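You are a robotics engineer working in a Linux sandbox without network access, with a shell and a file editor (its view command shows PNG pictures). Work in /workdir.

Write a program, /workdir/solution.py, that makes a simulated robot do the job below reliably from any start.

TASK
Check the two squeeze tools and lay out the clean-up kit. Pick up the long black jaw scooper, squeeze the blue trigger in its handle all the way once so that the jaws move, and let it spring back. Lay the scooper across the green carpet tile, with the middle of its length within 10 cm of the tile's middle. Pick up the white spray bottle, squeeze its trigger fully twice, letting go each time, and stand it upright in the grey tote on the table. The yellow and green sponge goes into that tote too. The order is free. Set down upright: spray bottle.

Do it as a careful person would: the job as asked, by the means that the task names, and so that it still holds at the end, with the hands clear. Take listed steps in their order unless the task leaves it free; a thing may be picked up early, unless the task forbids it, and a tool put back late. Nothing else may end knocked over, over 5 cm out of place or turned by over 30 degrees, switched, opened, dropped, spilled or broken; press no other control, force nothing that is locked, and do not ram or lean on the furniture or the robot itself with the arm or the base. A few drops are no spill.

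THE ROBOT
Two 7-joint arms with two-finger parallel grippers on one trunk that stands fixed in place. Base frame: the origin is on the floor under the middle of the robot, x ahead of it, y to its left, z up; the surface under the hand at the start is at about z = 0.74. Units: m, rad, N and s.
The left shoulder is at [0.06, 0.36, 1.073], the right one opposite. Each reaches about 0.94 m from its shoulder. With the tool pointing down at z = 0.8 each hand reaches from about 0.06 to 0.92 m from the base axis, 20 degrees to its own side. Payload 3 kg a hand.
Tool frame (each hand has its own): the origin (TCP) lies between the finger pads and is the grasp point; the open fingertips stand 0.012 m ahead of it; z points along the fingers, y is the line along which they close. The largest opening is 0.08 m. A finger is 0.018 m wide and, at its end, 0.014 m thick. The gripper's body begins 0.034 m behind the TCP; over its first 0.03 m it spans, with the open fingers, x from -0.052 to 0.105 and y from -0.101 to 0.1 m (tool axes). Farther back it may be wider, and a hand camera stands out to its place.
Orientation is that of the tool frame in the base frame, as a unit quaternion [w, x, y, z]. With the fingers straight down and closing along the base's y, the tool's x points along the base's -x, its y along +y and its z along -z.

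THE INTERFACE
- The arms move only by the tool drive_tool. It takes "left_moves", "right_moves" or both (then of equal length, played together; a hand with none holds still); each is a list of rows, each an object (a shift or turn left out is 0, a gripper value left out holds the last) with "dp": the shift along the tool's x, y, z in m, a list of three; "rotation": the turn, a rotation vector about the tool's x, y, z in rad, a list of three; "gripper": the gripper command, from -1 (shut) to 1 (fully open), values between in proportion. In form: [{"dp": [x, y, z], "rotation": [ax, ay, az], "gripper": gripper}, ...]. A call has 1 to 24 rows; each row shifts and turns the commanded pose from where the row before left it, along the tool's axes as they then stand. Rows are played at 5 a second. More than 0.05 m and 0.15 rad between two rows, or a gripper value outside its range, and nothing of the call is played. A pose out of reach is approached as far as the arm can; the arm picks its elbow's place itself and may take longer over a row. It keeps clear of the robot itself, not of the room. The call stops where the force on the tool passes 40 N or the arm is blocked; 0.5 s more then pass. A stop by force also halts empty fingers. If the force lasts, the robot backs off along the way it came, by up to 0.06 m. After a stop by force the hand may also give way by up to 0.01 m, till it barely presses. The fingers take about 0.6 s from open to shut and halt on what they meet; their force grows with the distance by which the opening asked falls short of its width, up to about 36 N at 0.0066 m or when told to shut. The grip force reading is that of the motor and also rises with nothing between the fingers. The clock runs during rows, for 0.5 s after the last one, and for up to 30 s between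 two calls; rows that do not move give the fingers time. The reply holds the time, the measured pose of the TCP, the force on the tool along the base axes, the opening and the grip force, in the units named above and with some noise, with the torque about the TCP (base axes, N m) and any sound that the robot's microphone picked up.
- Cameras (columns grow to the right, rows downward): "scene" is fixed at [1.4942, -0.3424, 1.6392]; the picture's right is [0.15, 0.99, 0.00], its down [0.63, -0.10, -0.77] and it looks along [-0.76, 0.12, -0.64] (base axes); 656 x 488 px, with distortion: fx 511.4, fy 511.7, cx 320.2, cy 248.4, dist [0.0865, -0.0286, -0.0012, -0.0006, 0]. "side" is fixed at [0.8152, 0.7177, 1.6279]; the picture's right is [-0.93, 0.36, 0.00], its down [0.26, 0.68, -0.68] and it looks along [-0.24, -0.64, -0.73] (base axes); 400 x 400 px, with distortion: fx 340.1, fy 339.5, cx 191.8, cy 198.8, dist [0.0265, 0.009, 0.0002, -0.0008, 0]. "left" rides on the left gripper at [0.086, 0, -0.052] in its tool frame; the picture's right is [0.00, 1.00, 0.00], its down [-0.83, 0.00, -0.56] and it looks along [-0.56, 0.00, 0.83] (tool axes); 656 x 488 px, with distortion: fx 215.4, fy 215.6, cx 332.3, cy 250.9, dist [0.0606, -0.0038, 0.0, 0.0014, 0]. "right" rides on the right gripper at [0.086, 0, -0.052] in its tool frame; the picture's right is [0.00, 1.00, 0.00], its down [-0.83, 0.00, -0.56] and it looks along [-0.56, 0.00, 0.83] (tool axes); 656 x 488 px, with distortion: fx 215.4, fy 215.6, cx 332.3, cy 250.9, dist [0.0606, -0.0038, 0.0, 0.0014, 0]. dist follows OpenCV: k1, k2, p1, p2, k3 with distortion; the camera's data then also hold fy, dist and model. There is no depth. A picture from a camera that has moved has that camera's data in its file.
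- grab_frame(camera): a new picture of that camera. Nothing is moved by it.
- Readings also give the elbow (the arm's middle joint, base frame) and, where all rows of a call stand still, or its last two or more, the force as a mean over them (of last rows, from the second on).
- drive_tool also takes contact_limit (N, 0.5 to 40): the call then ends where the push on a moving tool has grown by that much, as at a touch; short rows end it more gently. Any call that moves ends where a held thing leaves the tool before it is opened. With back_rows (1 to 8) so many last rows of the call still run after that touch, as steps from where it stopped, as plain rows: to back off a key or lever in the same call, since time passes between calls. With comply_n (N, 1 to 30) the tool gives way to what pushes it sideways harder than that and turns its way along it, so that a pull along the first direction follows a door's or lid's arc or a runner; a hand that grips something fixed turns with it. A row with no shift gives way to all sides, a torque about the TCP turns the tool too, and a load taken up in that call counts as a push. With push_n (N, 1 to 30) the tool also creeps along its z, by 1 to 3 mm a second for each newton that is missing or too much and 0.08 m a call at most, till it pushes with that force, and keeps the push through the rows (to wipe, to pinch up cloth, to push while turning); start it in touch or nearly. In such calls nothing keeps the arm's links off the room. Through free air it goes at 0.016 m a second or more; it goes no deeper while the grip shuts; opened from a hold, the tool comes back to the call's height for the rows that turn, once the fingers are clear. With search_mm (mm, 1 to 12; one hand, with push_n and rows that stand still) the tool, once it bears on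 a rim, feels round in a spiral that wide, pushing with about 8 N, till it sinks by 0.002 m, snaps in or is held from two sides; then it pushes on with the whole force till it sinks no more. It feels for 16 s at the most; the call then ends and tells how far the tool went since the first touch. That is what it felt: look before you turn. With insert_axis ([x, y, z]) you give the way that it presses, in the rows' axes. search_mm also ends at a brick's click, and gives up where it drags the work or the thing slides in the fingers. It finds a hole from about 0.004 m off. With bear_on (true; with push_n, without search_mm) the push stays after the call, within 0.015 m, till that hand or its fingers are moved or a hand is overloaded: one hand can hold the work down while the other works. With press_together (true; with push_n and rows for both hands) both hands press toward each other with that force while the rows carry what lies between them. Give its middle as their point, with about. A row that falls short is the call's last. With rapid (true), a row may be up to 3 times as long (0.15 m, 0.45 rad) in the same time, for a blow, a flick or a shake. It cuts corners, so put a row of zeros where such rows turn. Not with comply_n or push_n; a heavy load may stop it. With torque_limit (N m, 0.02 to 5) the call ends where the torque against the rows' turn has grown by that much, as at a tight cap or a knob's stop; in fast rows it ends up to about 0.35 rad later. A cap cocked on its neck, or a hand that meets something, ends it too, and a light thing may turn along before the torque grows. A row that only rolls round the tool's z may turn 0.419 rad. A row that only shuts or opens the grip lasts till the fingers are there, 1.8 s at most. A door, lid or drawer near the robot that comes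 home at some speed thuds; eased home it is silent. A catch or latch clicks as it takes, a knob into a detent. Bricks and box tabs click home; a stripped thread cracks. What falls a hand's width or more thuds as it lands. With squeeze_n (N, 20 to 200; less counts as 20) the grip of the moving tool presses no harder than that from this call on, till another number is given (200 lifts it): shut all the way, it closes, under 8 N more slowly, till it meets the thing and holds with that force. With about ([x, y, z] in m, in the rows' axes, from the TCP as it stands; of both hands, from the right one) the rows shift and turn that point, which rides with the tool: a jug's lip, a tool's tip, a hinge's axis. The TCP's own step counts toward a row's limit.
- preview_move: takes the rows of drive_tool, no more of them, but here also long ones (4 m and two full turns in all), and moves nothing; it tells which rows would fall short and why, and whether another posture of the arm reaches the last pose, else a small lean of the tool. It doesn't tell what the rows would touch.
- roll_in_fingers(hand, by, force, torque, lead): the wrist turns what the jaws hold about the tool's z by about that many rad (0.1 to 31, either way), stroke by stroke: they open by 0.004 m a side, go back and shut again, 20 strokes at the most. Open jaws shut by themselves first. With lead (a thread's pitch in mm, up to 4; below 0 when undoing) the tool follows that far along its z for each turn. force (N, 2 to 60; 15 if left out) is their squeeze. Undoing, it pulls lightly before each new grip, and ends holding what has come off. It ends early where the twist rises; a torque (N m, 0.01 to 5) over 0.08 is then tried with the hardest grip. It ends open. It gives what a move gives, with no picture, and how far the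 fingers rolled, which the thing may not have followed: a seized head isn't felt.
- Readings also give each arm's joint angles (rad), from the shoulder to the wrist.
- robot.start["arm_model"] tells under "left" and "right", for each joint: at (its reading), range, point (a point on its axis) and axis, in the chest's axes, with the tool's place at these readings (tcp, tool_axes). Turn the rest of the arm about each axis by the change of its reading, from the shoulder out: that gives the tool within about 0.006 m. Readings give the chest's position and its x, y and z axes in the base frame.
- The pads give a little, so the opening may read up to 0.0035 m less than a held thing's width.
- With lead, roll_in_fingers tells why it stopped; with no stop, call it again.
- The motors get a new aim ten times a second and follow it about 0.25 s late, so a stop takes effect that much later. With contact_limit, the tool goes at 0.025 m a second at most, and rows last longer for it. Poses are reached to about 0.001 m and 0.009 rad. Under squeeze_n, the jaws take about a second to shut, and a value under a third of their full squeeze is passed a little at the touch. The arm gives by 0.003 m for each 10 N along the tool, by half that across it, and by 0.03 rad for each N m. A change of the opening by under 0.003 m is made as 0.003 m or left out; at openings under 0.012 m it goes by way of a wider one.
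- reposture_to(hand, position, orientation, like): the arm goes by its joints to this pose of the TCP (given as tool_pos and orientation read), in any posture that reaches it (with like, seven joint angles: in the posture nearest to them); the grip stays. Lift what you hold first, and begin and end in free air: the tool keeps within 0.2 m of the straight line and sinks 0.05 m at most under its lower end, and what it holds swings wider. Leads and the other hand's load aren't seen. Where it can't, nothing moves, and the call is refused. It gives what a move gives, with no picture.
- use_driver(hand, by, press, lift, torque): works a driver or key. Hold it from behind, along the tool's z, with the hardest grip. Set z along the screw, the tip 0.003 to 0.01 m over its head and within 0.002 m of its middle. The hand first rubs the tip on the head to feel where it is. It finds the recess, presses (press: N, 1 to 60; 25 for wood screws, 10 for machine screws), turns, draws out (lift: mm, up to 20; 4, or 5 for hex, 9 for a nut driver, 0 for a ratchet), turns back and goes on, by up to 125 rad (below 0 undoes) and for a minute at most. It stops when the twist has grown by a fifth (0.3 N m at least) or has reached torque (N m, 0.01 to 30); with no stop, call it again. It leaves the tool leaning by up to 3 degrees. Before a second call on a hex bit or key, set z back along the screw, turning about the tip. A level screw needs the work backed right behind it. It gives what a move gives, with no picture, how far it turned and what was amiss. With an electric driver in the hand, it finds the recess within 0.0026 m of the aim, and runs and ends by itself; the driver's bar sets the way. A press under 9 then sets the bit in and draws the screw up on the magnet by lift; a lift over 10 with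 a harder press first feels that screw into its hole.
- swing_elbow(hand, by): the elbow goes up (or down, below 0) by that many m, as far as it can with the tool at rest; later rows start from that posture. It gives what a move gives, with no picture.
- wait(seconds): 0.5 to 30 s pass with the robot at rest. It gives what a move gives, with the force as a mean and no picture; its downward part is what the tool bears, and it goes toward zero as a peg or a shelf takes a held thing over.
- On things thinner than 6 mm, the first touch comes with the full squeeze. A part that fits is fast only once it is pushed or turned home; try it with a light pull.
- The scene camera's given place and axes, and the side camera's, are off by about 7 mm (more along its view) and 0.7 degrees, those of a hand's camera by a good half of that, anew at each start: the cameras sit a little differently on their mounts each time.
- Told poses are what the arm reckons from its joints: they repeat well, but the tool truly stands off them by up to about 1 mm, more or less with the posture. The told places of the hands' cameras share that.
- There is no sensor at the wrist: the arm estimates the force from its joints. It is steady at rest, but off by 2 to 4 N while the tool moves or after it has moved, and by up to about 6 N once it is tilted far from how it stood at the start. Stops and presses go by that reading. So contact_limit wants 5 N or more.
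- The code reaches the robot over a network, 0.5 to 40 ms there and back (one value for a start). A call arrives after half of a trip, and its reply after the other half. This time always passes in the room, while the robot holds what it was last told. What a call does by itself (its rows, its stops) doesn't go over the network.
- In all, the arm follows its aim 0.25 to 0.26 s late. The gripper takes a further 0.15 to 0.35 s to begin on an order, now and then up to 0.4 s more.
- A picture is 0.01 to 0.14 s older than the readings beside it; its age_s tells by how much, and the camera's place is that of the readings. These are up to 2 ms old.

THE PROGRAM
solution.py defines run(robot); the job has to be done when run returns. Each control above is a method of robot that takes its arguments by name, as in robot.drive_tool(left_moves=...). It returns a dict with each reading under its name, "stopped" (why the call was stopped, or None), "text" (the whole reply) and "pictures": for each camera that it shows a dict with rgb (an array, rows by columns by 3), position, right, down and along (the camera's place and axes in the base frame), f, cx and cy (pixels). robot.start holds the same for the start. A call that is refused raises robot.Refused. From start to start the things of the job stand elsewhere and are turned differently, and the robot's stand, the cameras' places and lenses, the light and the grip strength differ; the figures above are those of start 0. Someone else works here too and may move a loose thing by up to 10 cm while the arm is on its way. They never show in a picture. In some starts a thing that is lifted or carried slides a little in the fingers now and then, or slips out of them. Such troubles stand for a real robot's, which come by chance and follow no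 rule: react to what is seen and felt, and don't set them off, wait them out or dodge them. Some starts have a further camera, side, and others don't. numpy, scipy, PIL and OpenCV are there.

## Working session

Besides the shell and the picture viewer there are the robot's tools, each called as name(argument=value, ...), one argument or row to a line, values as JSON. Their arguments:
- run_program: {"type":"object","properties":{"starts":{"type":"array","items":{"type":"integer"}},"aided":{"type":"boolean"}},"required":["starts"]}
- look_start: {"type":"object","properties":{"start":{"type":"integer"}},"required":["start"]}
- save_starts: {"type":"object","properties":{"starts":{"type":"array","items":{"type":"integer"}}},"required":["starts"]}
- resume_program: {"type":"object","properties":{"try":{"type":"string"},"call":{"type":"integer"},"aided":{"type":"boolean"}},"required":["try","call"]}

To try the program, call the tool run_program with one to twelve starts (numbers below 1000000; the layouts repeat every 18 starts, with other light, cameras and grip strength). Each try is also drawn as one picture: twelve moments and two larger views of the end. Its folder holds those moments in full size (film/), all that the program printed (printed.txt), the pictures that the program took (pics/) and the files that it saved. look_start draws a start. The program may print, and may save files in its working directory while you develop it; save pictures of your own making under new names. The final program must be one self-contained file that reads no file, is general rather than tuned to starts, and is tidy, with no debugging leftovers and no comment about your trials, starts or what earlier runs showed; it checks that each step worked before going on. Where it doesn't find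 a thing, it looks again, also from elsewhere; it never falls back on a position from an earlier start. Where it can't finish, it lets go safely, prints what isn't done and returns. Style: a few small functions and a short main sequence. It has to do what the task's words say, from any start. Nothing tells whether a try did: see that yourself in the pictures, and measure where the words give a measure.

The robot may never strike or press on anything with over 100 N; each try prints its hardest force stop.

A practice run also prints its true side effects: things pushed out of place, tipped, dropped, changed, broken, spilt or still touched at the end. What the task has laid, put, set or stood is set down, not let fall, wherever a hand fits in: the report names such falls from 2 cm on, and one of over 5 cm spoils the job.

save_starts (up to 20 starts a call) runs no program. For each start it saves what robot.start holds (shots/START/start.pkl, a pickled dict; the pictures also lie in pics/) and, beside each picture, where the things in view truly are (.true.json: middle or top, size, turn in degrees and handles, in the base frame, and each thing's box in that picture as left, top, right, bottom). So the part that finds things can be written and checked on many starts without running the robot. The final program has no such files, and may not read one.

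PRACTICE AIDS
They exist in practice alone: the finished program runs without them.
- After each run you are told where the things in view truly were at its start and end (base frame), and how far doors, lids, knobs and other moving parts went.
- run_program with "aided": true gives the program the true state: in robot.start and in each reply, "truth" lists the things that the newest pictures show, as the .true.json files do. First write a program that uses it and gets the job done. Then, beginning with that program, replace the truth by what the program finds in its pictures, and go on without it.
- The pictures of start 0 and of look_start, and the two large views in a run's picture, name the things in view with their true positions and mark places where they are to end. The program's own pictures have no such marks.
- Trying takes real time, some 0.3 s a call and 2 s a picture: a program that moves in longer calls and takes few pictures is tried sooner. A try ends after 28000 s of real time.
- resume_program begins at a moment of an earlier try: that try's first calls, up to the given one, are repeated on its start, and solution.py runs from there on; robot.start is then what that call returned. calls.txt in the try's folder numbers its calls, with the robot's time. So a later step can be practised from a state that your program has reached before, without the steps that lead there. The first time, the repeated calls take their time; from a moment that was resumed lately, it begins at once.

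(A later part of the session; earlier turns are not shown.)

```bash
def outline(thing, pose):
    return pose(box(np.linspace(-1, 1, 9) * thing.half[0], np.linspace(-1, 1, 3) * thing.half[1], (0,)) * 1000)


def gaps(points, thing, pose):
    """How far points lie outside a thing's outline, seen from above; below 0 inside it."""
    q = abs(pose.inverse()(points)[:, :2]) - thing.half
    return np.linalg.norm(np.maximum(q, 0), axis=1) + np.minimum(q.max(1), 0)


def arm_gap(hand, pose, thing, where):
    """How far an arm stays from the standing bottle or from the tote's walls."""
    centres, radii = hand.balls(pose)
    across = gaps(centres, thing, where)
    across, top = (abs(across + 0.009) - 0.009, RIM) if thing is TOTE else (across, BOTTLE_TOP)
    return (np.hypot(np.maximum(across, 0), np.maximum(centres[:, 2] - top, 0)) - radii).min()


def in_tote(bench, thing):
    return gaps(bench[thing].p[None], TOTE, bench[TOTE])[0] < -0.02


def squeeze(hand, widths):
    """Closes the fingers on a trigger while the finger at +y stays put, and opens them again.

    Returns the narrowest opening reached.
    """
    start, shift = hand.pose, 0.0
    for width in widths[1:]:
        shift = (widths[0] - width) / 2 - (start.inverse() * hand.pose).p[1]
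        hand.grip(width, np.clip(shift, 0.0002, 0.005))
    hand.grip(0.0)
    narrowest = hand.width
    hand.grip(0.08)
    hand.move(start, 0.005)
    return narrowest


# ---------------------------------------------------------------- the spray bottle

def head_grasp(hand, bottle):
    grasps = [bottle * Pose(UP * HEAD_HEIGHT, downward(yaw)) for yaw in (0, np.pi)]
    return max(grasps, key=lambda grasp: min(hand.roll_left(grasp), hand.roll_left(Pose([0.42, -0.2, 1], grasp.R))))


def low_way_gap(bench, bottle, goal):
    shifts = np.linspace(0.1, 1, 12)[:, None] * (goal.p - bottle.p)
    return gaps((outline(BOTTLE, bottle) + shifts[:, None]).reshape(-1, 3), TOTE, bench[TOTE]).min()


def free_spot(bench, bottle):
    """A level place for the bottle, nozzle ahead, within reach of both hands and out of the sponge's way."""
    def merit(spot):
        base = outline(BOTTLE, spot)
        tile = gaps(base, TILE, bench[TILE])
        room = [max(tile.min(), -tile.max() - 0.005) + 0.015, gaps(base, SCOOPER, bench[SCOOPER]).min(),
                gaps(base, TOTE, bench[TOTE]).min() - 0.03, low_way_gap(bench, bottle, spot) + 0.015,
                bench.left.reach_left(spot * Pose(UP * 0.46, downward())), apart(spot, bench[SPONGE]) - 0.22]
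        return np.minimum(np.subtract(room, 0.03), 0).sum() - 0.03 * apart(spot, flat(0.42, -0.15))
    return max((flat(x, y, np.pi) for x in (0.39, 0.42, 0.45) for y in np.arange(-0.34, -0.09, 0.02)), key=merit)


def fetch_bottle(bench):
    """Takes the bottle by its head and brings it over a free spot. Returns the hand's pose when it stands there."""
    hand = bench.left
    spot = free_spot(bench, bench[BOTTLE])
    bottle = bench.approach(hand, BOTTLE, lambda b: head_grasp(hand, b) * Pose([0, 0, -0.115], rot(Y * 0.35)))
    grasp = head_grasp(hand, bottle)
    hand.take(grasp, 0.0, 0.024, BOTTLE.name)
    bench[BOTTLE] = None
    lift = UP * (0.045 if low_way_gap(bench, bottle, spot) > 0.005 else RIM - TABLE + 0.035)
    rest = spot * bottle.inverse() * grasp
    hand.carry(grasp + lift, 0.015)
    hand.carry(Pose(rest.p, grasp.R) + lift)
    hand.put_back = rest
    hand.carry(rest + UP * 0.045)
    return spot, rest


def inspect_bottle(bench, expected):
    """Looks at the held bottle with the right hand, and checks that it still hangs well in the left one."""
    bench.right.move(trigger_grasp(expected) * Pose([0, 0, -0.12]))
    bottle, likeness = fit([bench.right.look()], SPRAYER + SHOULDER, expected, 'xzY', (14, 4))
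    require(likeness > 0.15, 'the bottle is not to be seen in the hand')
    require(abs(bottle.p[2] - expected.p[2]) < 0.009 and bottle.R[2, 2] > np.cos(0.07), 'the bottle slid in the fingers')
    return bottle


def trigger_grasp(bottle):
    return bottle * Pose(COLLAR - X * 0.032, frame(-Y, X))


def check_bottle(bench, expected):
    """Squeezes the held bottle's trigger with the right hand till it has gone all the way twice."""
    hand = bench.right
    beside = Pose(trigger_grasp(expected).p + [0, -0.22, 0.08], frame([0, 1, -1], -X))
    hand.travel(beside)
    bottle = inspect_bottle(bench, expected)
    while bench.squeezes[BOTTLE.name] < 2:
        hand.move(trigger_grasp(bottle), 0.015)
        narrowest = squeeze(hand, (0.064, 0.064, 0.060, 0.056, 0.053))
        require(0.047 < narrowest < 0.055, "the bottle's trigger did not go all the way")
        bench.squeezes[BOTTLE.name] += 1
        bottle = inspect_bottle(bench, expected)
    hand.move(beside)


def bottle_place(bench, hold):
    """Where the bottle stands clear of the tote's walls and the sponge, and the hand's pose high over that place."""
    hand, tote = bench.left, bench[TOTE]

    def over(place, lean):
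        axis = np.cross(UP, unit((hand.shoulder - place.p) * [1, 1, 0]))
        return Pose([*place.p[:2], RIM + 0.03 + 0.05 * lean], rot(axis * lean) @ place.R) * hold

    def merit(choice):
        place, lean = choice
        base = outline(BOTTLE, place)
        room = [-gaps(base, TOTE, tote).max() - 0.018, gaps(base, SPONGE, bench[SPONGE]).min(),
                hand.reach_left(over(place, lean)) + 0.015, hand.roll_left(place * hold) / 10]
        turn = abs(wrap(place.yaw - np.pi))
        return min(*room, 0.028) - 0.02 * lean - 0.002 * turn - 0.02 * apart(place, hand.pose)
    places = (tote * flat(x, y, yaw, TOTE_FLOOR - TABLE) for x in np.linspace(-0.112, 0.112, 11)
              for y in np.linspace(-0.096, 0.096, 13) for yaw in np.arange(4) * np.pi / 2)
    place, lean = max(itertools.product(places, (0, 0.08, 0.16)), key=merit)
    return place, over(place, lean)


def do_bottle(bench):
    hand = bench.left
    if not in_tote(bench, BOTTLE) or bench.squeezes[BOTTLE.name] < 2:
        spot, rest = fetch_bottle(bench)
        hold = spot.inverse() * rest
        check_bottle(bench, hand.pose * hold.inverse())
        recheck_tote(bench)
        place, over = bottle_place(bench, hold)
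        hand.carry(hand.pose.at_height(over.p[2]), 0.035)
        hand.carry(over, 0.03)
        hand.put_back = place * hold
        hand.set_down(place * hold)
        bench[BOTTLE] = place.at_height(TABLE)
        bench.approach(hand, BOTTLE, lambda _: place * hold * Pose([0, 0, -0.115], rot(Y * 0.2)))
    require(in_tote(bench, BOTTLE), 'the bottle does not stand in the tote')


# ---------------------------------------------------------------- the sponge

def sponge_grasp(bench, sponge):
    hand = bench.left

    def merit(choice):
        grasp = sponge * Pose(UP * 0.024, downward(*choice))
        room = [arm_gap(hand, grasp, TOTE, bench[TOTE]), hand.reach_left(grasp), hand.roll_left(grasp) / 20]
        return min(*room, 0.03) - 0.03 * abs(choice[1]) + 0.001 * hand.roll_left(grasp)
    return sponge * Pose(UP * 0.024, downward(*max(itertools.product((0, np.pi), (0, -0.15, 0.15)), key=merit)))


def sponge_release(bench):
    """The hand's pose for setting the sponge down near the tote's middle, as clear of the walls as can be."""
    hand, tote = bench.left, bench[TOTE]

    def pose(x, y, yaw, pitch):
        return tote * Pose([x, y, TOTE_FLOOR - TABLE + 0.026 + 0.04 * abs(pitch)], downward(yaw, pitch))

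    def merit(choice):
        release = pose(*choice)
        room = [arm_gap(hand, release, TOTE, tote), hand.reach_left(release) + 0.01, hand.roll_left(release) / 20]
        return min(room) - 0.03 * abs(choice[3]) - 0.1 * np.hypot(*choice[:2])
    shifts = np.linspace(-0.04, 0.04, 9)
    return pose(*max(itertools.product(shifts, shifts, np.arange(4) * np.pi / 2, (0, -0.1, -0.2)), key=merit))


def recheck_tote(bench):
    """Sees with the right hand whether the tote has been moved; a sponge in it has gone along."""
    before, filled = bench[TOTE], in_tote(bench, SPONGE)
    now = bench.glance(bench.right, TOTE, [0.62, -0.42, 1.22])
    if filled:
        turn = wrap(2 * (now.yaw - before.yaw)) / 2
        bench[SPONGE] = flat(*now.p[:2], before.yaw + turn) * before.inverse() * bench[SPONGE]


def bottle_in_the_way(bench):
    poses = sponge_grasp(bench, bench[SPONGE]), sponge_release(bench)
    return min(arm_gap(bench.left, pose, BOTTLE, bench[BOTTLE]) for pose in poses) < 0.05


def do_sponge(bench):
    hand = bench.left
    if not in_tote(bench, SPONGE):
        if bottle_in_the_way(bench):
            spot, rest = fetch_bottle(bench)
            hand.set_down(rest)
            bench[BOTTLE] = spot
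        sponge = bench.approach(hand, SPONGE, lambda s: sponge_grasp(bench, s).at_height(1.06) * Pose(R=rot(Y * 0.25)))
        require(arm_gap(hand, sponge_grasp(bench, sponge), BOTTLE, bench[BOTTLE]) > 0.02, 'the bottle is in the way')
        hand.take(sponge_grasp(bench, sponge), 0.048, 0.048, SPONGE.name)
        hand.carry(hand.pose.at_height(1.07), 0.035)
        recheck_tote(bench)
        release = sponge_release(bench)
        hand.carry(release.at_height(1.07), 0.035)
        hand.put_back = release
        hand.set_down(release, press=0.0)
        bench[SPONGE] = flat(*release.p[:2], release.yaw)
        bench.approach(hand, SPONGE, lambda _: release.at_height(1.06) * Pose(R=rot(Y * 0.25)))
    require(in_tote(bench, SPONGE), 'the sponge does not lie in the tote')


# ---------------------------------------------------------------- the scooper

def crossbar_grasp(scooper):
    return scooper * SCOOPER_AT_REST * CROSSBAR


def hook(along, height, tilt):
    """The left hand's pose in the scooper's frame, given the tip of the finger that goes behind the trigger."""
    return Pose([along, 0, height], rot(Y * -tilt) @ frame(-UP, X)) * Pose([0, 0.04, -0.012])


def squeeze_spot(bench):
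    """Where the scooper is held in the air, so that the left hand gets at its handle clear of tote and bottle."""
    def merit(spot):
        pose = spot * SCOOPER_AT_REST * hook(-0.06, -0.012, 0)
        room = [arm_gap(bench.left, pose, thing, bench[thing]) for thing in (TOTE, BOTTLE)]
        room += [bench.left.reach_left(pose), gaps(outline(SCOOPER, spot), TOTE, bench[TOTE]).min()]
        return min(*room, 0.05) - 0.05 * apart(spot, bench[TILE])
    return max((flat(x, y, np.pi / 2, TABLE + 0.11) for x in (0.41, 0.45, 0.49) for y in np.arange(-0.56, -0.4, 0.02)),
               key=merit)


def find_handle(bench):
    """Measures the held scooper's handle with the left hand, first from above and then from close by."""
    expected = handle = bench.right.pose * CROSSBAR.inverse()
    for height, go in ((0.2, bench.left.travel), (0.09, bench.left.move)):
        go(handle * Pose([-0.05, -0.03, height], frame(-UP, X) @ rot(Y * 0.25)))
        handle, likeness = fit([bench.left.look()], HANDLE, handle, 'xyzYZ', (10, 3))
        require(likeness > 0.18 and np.linalg.norm(handle.p - expected.p) < 0.03, 'the scooper slid in the fingers')
    return handle


def check_scooper(bench):
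    """The handle is wider than the fingers open, so one finger hooks the trigger and draws it in a little first."""
    hand, handle = bench.left, find_handle(bench)
    way = [handle * hook(*stage) for stage in ((-0.078, 0.03, 0.3), (-0.078, -0.005, 0.3), (-0.06, -0.006, 0.3))]
    for pose, step in zip(way, (0.03, 0.01, 0.005)):
        hand.move(pose, step)
    hand.move(handle * hook(-0.061, -0.012, 0), 0.005)
    narrowest = squeeze(hand, (0.066, 0.072, 0.064, 0.059, 0.054, 0.05))
    bench.squeezes[SCOOPER.name] += 0.044 < narrowest < 0.052
    for pose in (way[2], handle * hook(-0.076, -0.002, 0.3), way[0]):
        hand.move(pose, 0.006)
    require(bench.squeezes[SCOOPER.name], "the scooper's trigger did not go all the way")


def scooper_place(bench, tile, origin):
    """Across the tile's middle, clear of the tote, and with the jaws no nearer the table's edges than need be."""
    def merit(place):
        room = gaps(outline(SCOOPER, place), TOTE, bench[TOTE]).min()
        outward = max(origin.p[1] - place.p[1], 0) + max(0.43 - place.p[0], 0)
        return 4 * min(room, 0.04) - outward - 0.3 * apart(place, tile) - 0.1 * abs(place.yaw - np.pi / 2)
    return max((flat(tile.p[0] + x, tile.p[1] + y, np.pi / 2 + turn) for x in (-0.025, 0, 0.025)
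                for y in np.linspace(-0.04, 0.04, 9) for turn in np.linspace(-0.45, 0.45, 7)), key=merit)


def do_scooper(bench):
    hand = bench.right
    if not bench.squeezes[SCOOPER.name] or apart(bench[SCOOPER], bench[TILE]) > 0.06:
        spot = squeeze_spot(bench)
        origin = bench.approach(hand, SCOOPER, lambda s: crossbar_grasp(s) * Pose([0, 0, -0.22], rot(Y * 0.3)))
        bench[SCOOPER] = None
        hand.grip(0.04)
        hand.take(crossbar_grasp(origin), 0.0, 0.01, SCOOPER.name)
        hand.carry(hand.pose + UP * 0.11, 0.015)
        hand.carry(crossbar_grasp(spot))
        if not bench.squeezes[SCOOPER.name]:
            check_scooper(bench)
        place = crossbar_grasp(scooper_place(bench, bench.glance(bench.left, TILE, [0.47, -0.08, 1.17]), origin))
        hand.carry(place + UP * 0.08)
        hand.put_back = place
        hand.set_down(place, opening=0.04)
        hand.grip(0.08)
        bench.left.travel(bench.left.home)
        views = [hand.look_from([x, place.p[1] + 0.08, 1.24], place.p + Y * 0.08) for x in (0.4, 0.55)]
        bench[SCOOPER], bench[TILE] = find(views, SCOOPER), find(views, TILE)
    require(apart(bench[SCOOPER], bench[TILE]) < 0.06, "the scooper does not lie on the tile's middle")


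# ---------------------------------------------------------------- the job

def attempt(bench, step):
    """Does a step; after trouble it frees the hands, looks at the table anew and begins the step again."""
    for _ in range(TRIES):
        try:
            step(bench)
            return True
        except Trouble as trouble:
            print(f'Trouble: {trouble}')
            bench.let_go()
            bench.survey(TOTE, TILE, SCOOPER, SPONGE, BOTTLE)
    return False


def run(robot):
    bench = Bench(robot)
    bench.survey(TOTE, TILE, SCOOPER, SPONGE, BOTTLE)
    steps = {'sponge in the tote': do_sponge,
             'spray bottle squeezed twice and stood in the tote': do_bottle,
             'scooper squeezed once and laid across the tile': do_scooper}
    for task, step in steps.items():
        print('Done:' if attempt(bench, step) else 'NOT DONE:', task)
    bench.let_go()
E
cat > dev/harness.py <<'E'


# ---- development logging
import pickle as _pk, time as _tm, traceback as _tb, sys as _sys
np.set_printoptions(precision=3, suppress=True, linewidth=200)
_log = open('log.txt', 'w'); _L = []; _T = [0.0]
def _say(*a): print('%6.1f' % _T[0], *a, file=_log, flush=True)
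def _who(): return '>'.join(f.name for f in _tb.extract_stack()[:-2] if f.name not in ('run', '<module>', 'attempt', 'drive', '_run', 'wrapped') and 'solution' in f.filename)[-48:]
class _Robot:
    def __init__(s, r): s.r = r; s.start = r.start; s.Refused = r.Refused; s.last = r.start; s.n = 0
    def __getattr__(s, k):
        def wrapped(**kw):
            rep = getattr(s.r, k)(**kw); s.n += 1
            if k == 'grab_frame':
                h = kw['camera']; _L.append((s.n, h, rep['pictures'][h], rep.get('truth'), s.last.get(h + '_tool_pos'), s.last.get(h + '_orientation'), s.last.get(h + '_gripper_width'), _who()))
                _say('#%d' % s.n, 'pic', len(_L) - 1, h, _who())
            elif 'left_tool_pos' in rep:
                s.last = rep; _T[0] = rep['time_s']; h = 'right' if 'right_moves' in kw or kw.get('hand') == 'right' else 'left'
                _say('#%d' % s.n, h[0], _who(), np.array(rep[h + '_tool_pos']), 'w%.4f' % rep[h + '_gripper_width'], 'g%.0f' % rep[h + '_gripper_force'], 'F', np.round(rep[h + '_wrist_force']).astype(int), 'q', np.round(rep[h + '_joint angles'], 1), ('!! ' + rep['stopped'].split('): ')[-1][:48]) if rep['stopped'] else '', rep.get('heard') or '')
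            return rep
        return wrapped
_fit = fit
def fit(views, parts, pose, free='xyZ', blurs=(8, 4)):
    p, q = _fit(views, parts, pose, free, blurs)
    if free != 'xyZ': _say('   fit', free, 'd', (pose.inverse() * p).p * 1000, 'rot', np.degrees(Rotation.from_matrix(pose.R.T @ p.R).as_rotvec()).round(1), 'q%.2f' % q)
    _Q.append(q); return p, q
_Q = []; _find = find
def find(views, thing, near=None):
    _Q.clear(); p = _find(views, thing, near)
    _say('   find', thing.name, p and (p.p[:2], round(float(np.degrees(p.yaw)))), 'moved %.3f' % apart(p, near) if p and near else '', 'q', np.round(_Q, 2)); return p
_require = require
def require(c, complaint):
    if not c: _say('TROUBLE', complaint)
    _require(c, complaint)
_run = run
def run(robot):
    try: _run(_Robot(robot))
    finally:
        _say('END cpu', _tm.process_time()); _pk.dump(_L, open('log.pkl', 'wb'))
E
cat > dev/mk.sh <<'E'
#!/bin/sh
cd /workdir; if [ "$1" = final ]; then cp dev/main.py solution.py; else cat dev/main.py dev/harness.py > solution.py; fi; python -m py_compile solution.py; rm -rf __pycache__
E
chmod +x dev/mk.sh; dev/mk.sh
cd dev && cat > t_plan.py <<'E'
import main as m, pickle, glob, json, numpy as np, time
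from main import *
np.set_printoptions(precision=3,suppress=True,linewidth=200)
def bench_of(s):
    th={}
    for f in glob.glob(f'/workdir/shots/{s}/pics/*.true.json'):
        for t in json.load(open(f))['things']: th[t['name']]=t
    class R: start=pickle.load(open(f'/workdir/shots/{s}/start.pkl','rb'))
    b=Bench(R)
    for T,n in((TOTE,'grey tote'),(TILE,'carpet tile'),(BOTTLE,'spray bottle')): b[T]=flat(*th[n]['centre'][:2],np.radians(th[n]['yaw']))
    b[SCOOPER]=flat(th['jaw scooper']['centre'][0],th['jaw scooper']['centre'][1]-.04,np.radians(92))
    c=np.array(th['sponge']['corners']); d=sorted([c[1]-c[0],c[2]-c[1]],key=np.linalg.norm)[1]; b[SPONGE]=flat(*th['sponge']['centre'][:2],np.arctan2(d[1],d[0]))
    return b
if __name__=='__main__':
  for s in range(18):
    t=time.time(); b=bench_of(s); L=b.left; g=sponge_grasp(b,b[SPONGE]); r=sponge_release(b); sp=free_spot(b,b[BOTTLE])
    o=[s,'park' if bottle_in_the_way(b) else '    ','spot',sp.p[:2],'way %.3f'%low_way_gap(b,b[BOTTLE],sp),'tile %.2f'%gaps(outline(BOTTLE,sp),TILE,b[TILE]).min(),'pg %.2f'%min(arm_gap(L,p,BOTTLE,sp) for p in(g,r)),'| grasp %.3f rel %.3f rch %.3f'%(arm_gap(L,g,TOTE,b[TOTE]),arm_gap(L,r,TOTE,b[TOTE]),L.reach_left(r)),'%.1f'%np.arccos(-r.R[2,2])]
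    hold=b[BOTTLE].inverse()*head_grasp(L,b[BOTTLE]); b[SPONGE]=flat(*r.p[:2],r.yaw); L.pose=sp*hold
    pl,ov=bottle_place(b,hold); base=outline(BOTTLE,pl)
    o+=['| wall %.3f sp %.3f rch %.3f lean %.2f'%(-gaps(base,TOTE,b[TOTE]).max()-.018,gaps(base,SPONGE,b[SPONGE]).min(),L.reach_left(ov),np.arccos(-ov.R[2,2]))]
    b[BOTTLE]=pl; q=squeeze_spot(b); P=q*SCOOPER_AT_REST*hook(-.06,-.012,0); sc=scooper_place(b,b[TILE],b[SCOOPER])
    o+=['|',q.p[:2],'%.2f %.2f %.2f'%(arm_gap(L,P,TOTE,b[TOTE]),arm_gap(L,P,BOTTLE,pl),L.reach_left(P)),(sc.p-b[TILE].p)[:2],'%.1f'%(sc.yaw-np.pi/2),'%.1fs'%(time.time()-t)]
    print(*o)
E
python t_plan.py
```

```text
0 park spot [ 0.42 -0.16] way 0.088 tile 0.20 pg 0.22 | grasp 0.064 rel 0.024 rch 0.015 0.2 | wall 0.022 sp 0.022 rch 0.012 lean 0.00 | [ 0.45 -0.56] 0.17 0.33 0.10 [0.   0.04] -0.0 0.7s
1      spot [ 0.42 -0.16] way 0.046 tile 0.05 pg 0.14 | grasp 0.158 rel 0.045 rch 0.054 0.2 | wall 0.028 sp 0.038 rch 0.057 lean 0.00 | [ 0.41 -0.4 ] 0.08 0.15 0.25 [0.025 0.   ] -0.0 0.8s
2      spot [ 0.42 -0.16] way 0.256 tile 0.05 pg 0.24 | grasp 0.182 rel 0.015 rch 0.011 0.2 | wall 0.020 sp 0.020 rch 0.007 lean 0.00 | [ 0.41 -0.4 ] 0.22 0.25 0.25 [0.025 0.   ] -0.0 0.7s
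3      spot [ 0.42 -0.16] way 0.230 tile 0.05 pg 0.27 | grasp 0.188 rel 0.018 rch 0.015 0.1 | wall 0.020 sp 0.020 rch 0.009 lean nan | [ 0.45 -0.4 ] 0.15 0.20 0.22 [0. 0.] -0.0 0.7s
4      spot [ 0.42 -0.16] way 0.041 tile 0.10 pg 0.15 | grasp 0.036 rel 0.041 rch 0.032 0.2 | wall 0.028 sp 0.038 rch 0.023 lean 0.00 | [ 0.45 -0.46] 0.05 0.12 0.18 [ 0.   -0.01] -0.0 0.7s
5 park spot [ 0.42 -0.18] way 0.018 tile 0.03 pg 0.18 | grasp 0.065 rel 0.041 rch 0.175 0.1 | wall 0.028 sp 0.048 rch 0.153 lean 0.00 | [ 0.45 -0.5 ] 0.06 0.10 0.15 [ 0.   -0.01] -0.0 0.8s
6 park spot [ 0.42 -0.14] way 0.028 tile 0.02 pg 0.22 | grasp 0.081 rel 0.037 rch 0.071 0.0 | wall 0.028 sp 0.048 rch 0.073 lean 0.00 | [ 0.45 -0.4 ] 0.07 0.14 0.22 [ 0.   -0.01] -0.0 0.8s
7 park spot [ 0.42 -0.16] way 0.214 tile 0.05 pg 0.22 | grasp 0.204 rel 0.029 rch 0.017 0.1 | wall 0.020 sp 0.040 rch 0.022 lean 0.00 | [ 0.41 -0.4 ] 0.18 0.23 0.25 [0.025 0.   ] -0.0 0.8s
8 park spot [ 0.42 -0.12] way 0.080 tile 0.02 pg 0.21 | grasp 0.053 rel 0.036 rch 0.060 0.0 | wall 0.028 sp 0.028 rch 0.049 lean 0.00 | [ 0.45 -0.4 ] 0.06 0.13 0.22 [0. 0.] -0.0 0.8s
9      spot [ 0.42 -0.16] way 0.135 tile 0.10 pg 0.17 | grasp 0.050 rel 0.032 rch 0.063 0.0 | wall 0.028 sp 0.048 rch 0.028 lean 0.00 | [ 0.45 -0.46] 0.07 0.13 0.18 [0. 0.] -0.0 0.8s
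10 park spot [ 0.42 -0.16] way 0.038 tile 0.05 pg 0.21 | grasp 0.035 rel 0.041 rch 0.052 0.2 | wall 0.028 sp 0.038 rch 0.062 lean 0.00 | [ 0.45 -0.42] 0.05 0.12 0.21 [0. 0.] -0.0 0.8s
11      spot [ 0.42 -0.1 ] way 0.170 tile 0.03 pg 0.19 | grasp 0.070 rel 0.031 rch 0.021 0.2 | wall 0.022 sp 0.022 rch 0.009 lean 0.00 | [ 0.45 -0.4 ] 0.13 0.26 0.22 [0. 0.] -0.0 0.8s
12      spot [ 0.42 -0.16] way 0.090 tile 0.05 pg 0.21 | grasp 0.039 rel 0.045 rch 0.110 0.2 | wall 0.028 sp 0.038 rch 0.098 lean nan | [ 0.49 -0.46] 0.06 0.10 0.15 [0. 0.] -0.0 0.8s
13      spot [ 0.42 -0.16] way 0.082 tile 0.05 pg 0.18 | grasp 0.019 rel 0.039 rch 0.127 0.1 | wall 0.028 sp 0.048 rch 0.106 lean 0.00 | [ 0.41 -0.5 ] 0.06 0.13 0.17 [ 0.025 -0.03 ] -0.0 0.8s
14 park spot [ 0.42 -0.16] way 0.120 tile 0.05 pg 0.22 | grasp 0.176 rel 0.028 rch 0.019 0.1 | wall 0.022 sp 0.018 rch 0.012 lean 0.08 | [ 0.45 -0.4 ] 0.11 0.18 0.22 [0. 0.] -0.0 0.8s
15 park spot [ 0.42 -0.16] way 0.042 tile 0.05 pg 0.25 | grasp 0.024 rel 0.033 rch 0.066 0.0 | wall 0.028 sp 0.048 rch 0.032 lean 0.00 | [ 0.45 -0.4 ] 0.08 0.13 0.22 [0. 0.] -0.0 0.8s
16 park spot [ 0.42 -0.22] way 0.082 tile 0.06 pg 0.11 | grasp 0.009 rel 0.037 rch 0.045 0.0 | wall 0.028 sp 0.048 rch 0.050 lean nan | [ 0.41 -0.46] 0.09 0.16 0.20 [0.025 0.04 ] -0.0 0.8s
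17      spot [ 0.42 -0.16] way 0.088 tile 0.10 pg 0.22 | grasp 0.035 rel 0.031 rch 0.083 0.0 | wall 0.028 sp 0.048 rch 0.039 lean 0.00 | [ 0.45 -0.46] 0.05 0.11 0.18 [0. 0.] -0.0 0.8s/workdir/dev/t_plan.py:20: RuntimeWarning: invalid value encountered in arccos
  o+=['| wall %.3f sp %.3f rch %.3f lean %.2f'%(-gaps(base,TOTE,b[TOTE]).max()-.018,gaps(base,SPONGE,b[SPONGE]).min(),L.reach_left(ov),np.arccos(-ov.R[2,2]))]
```

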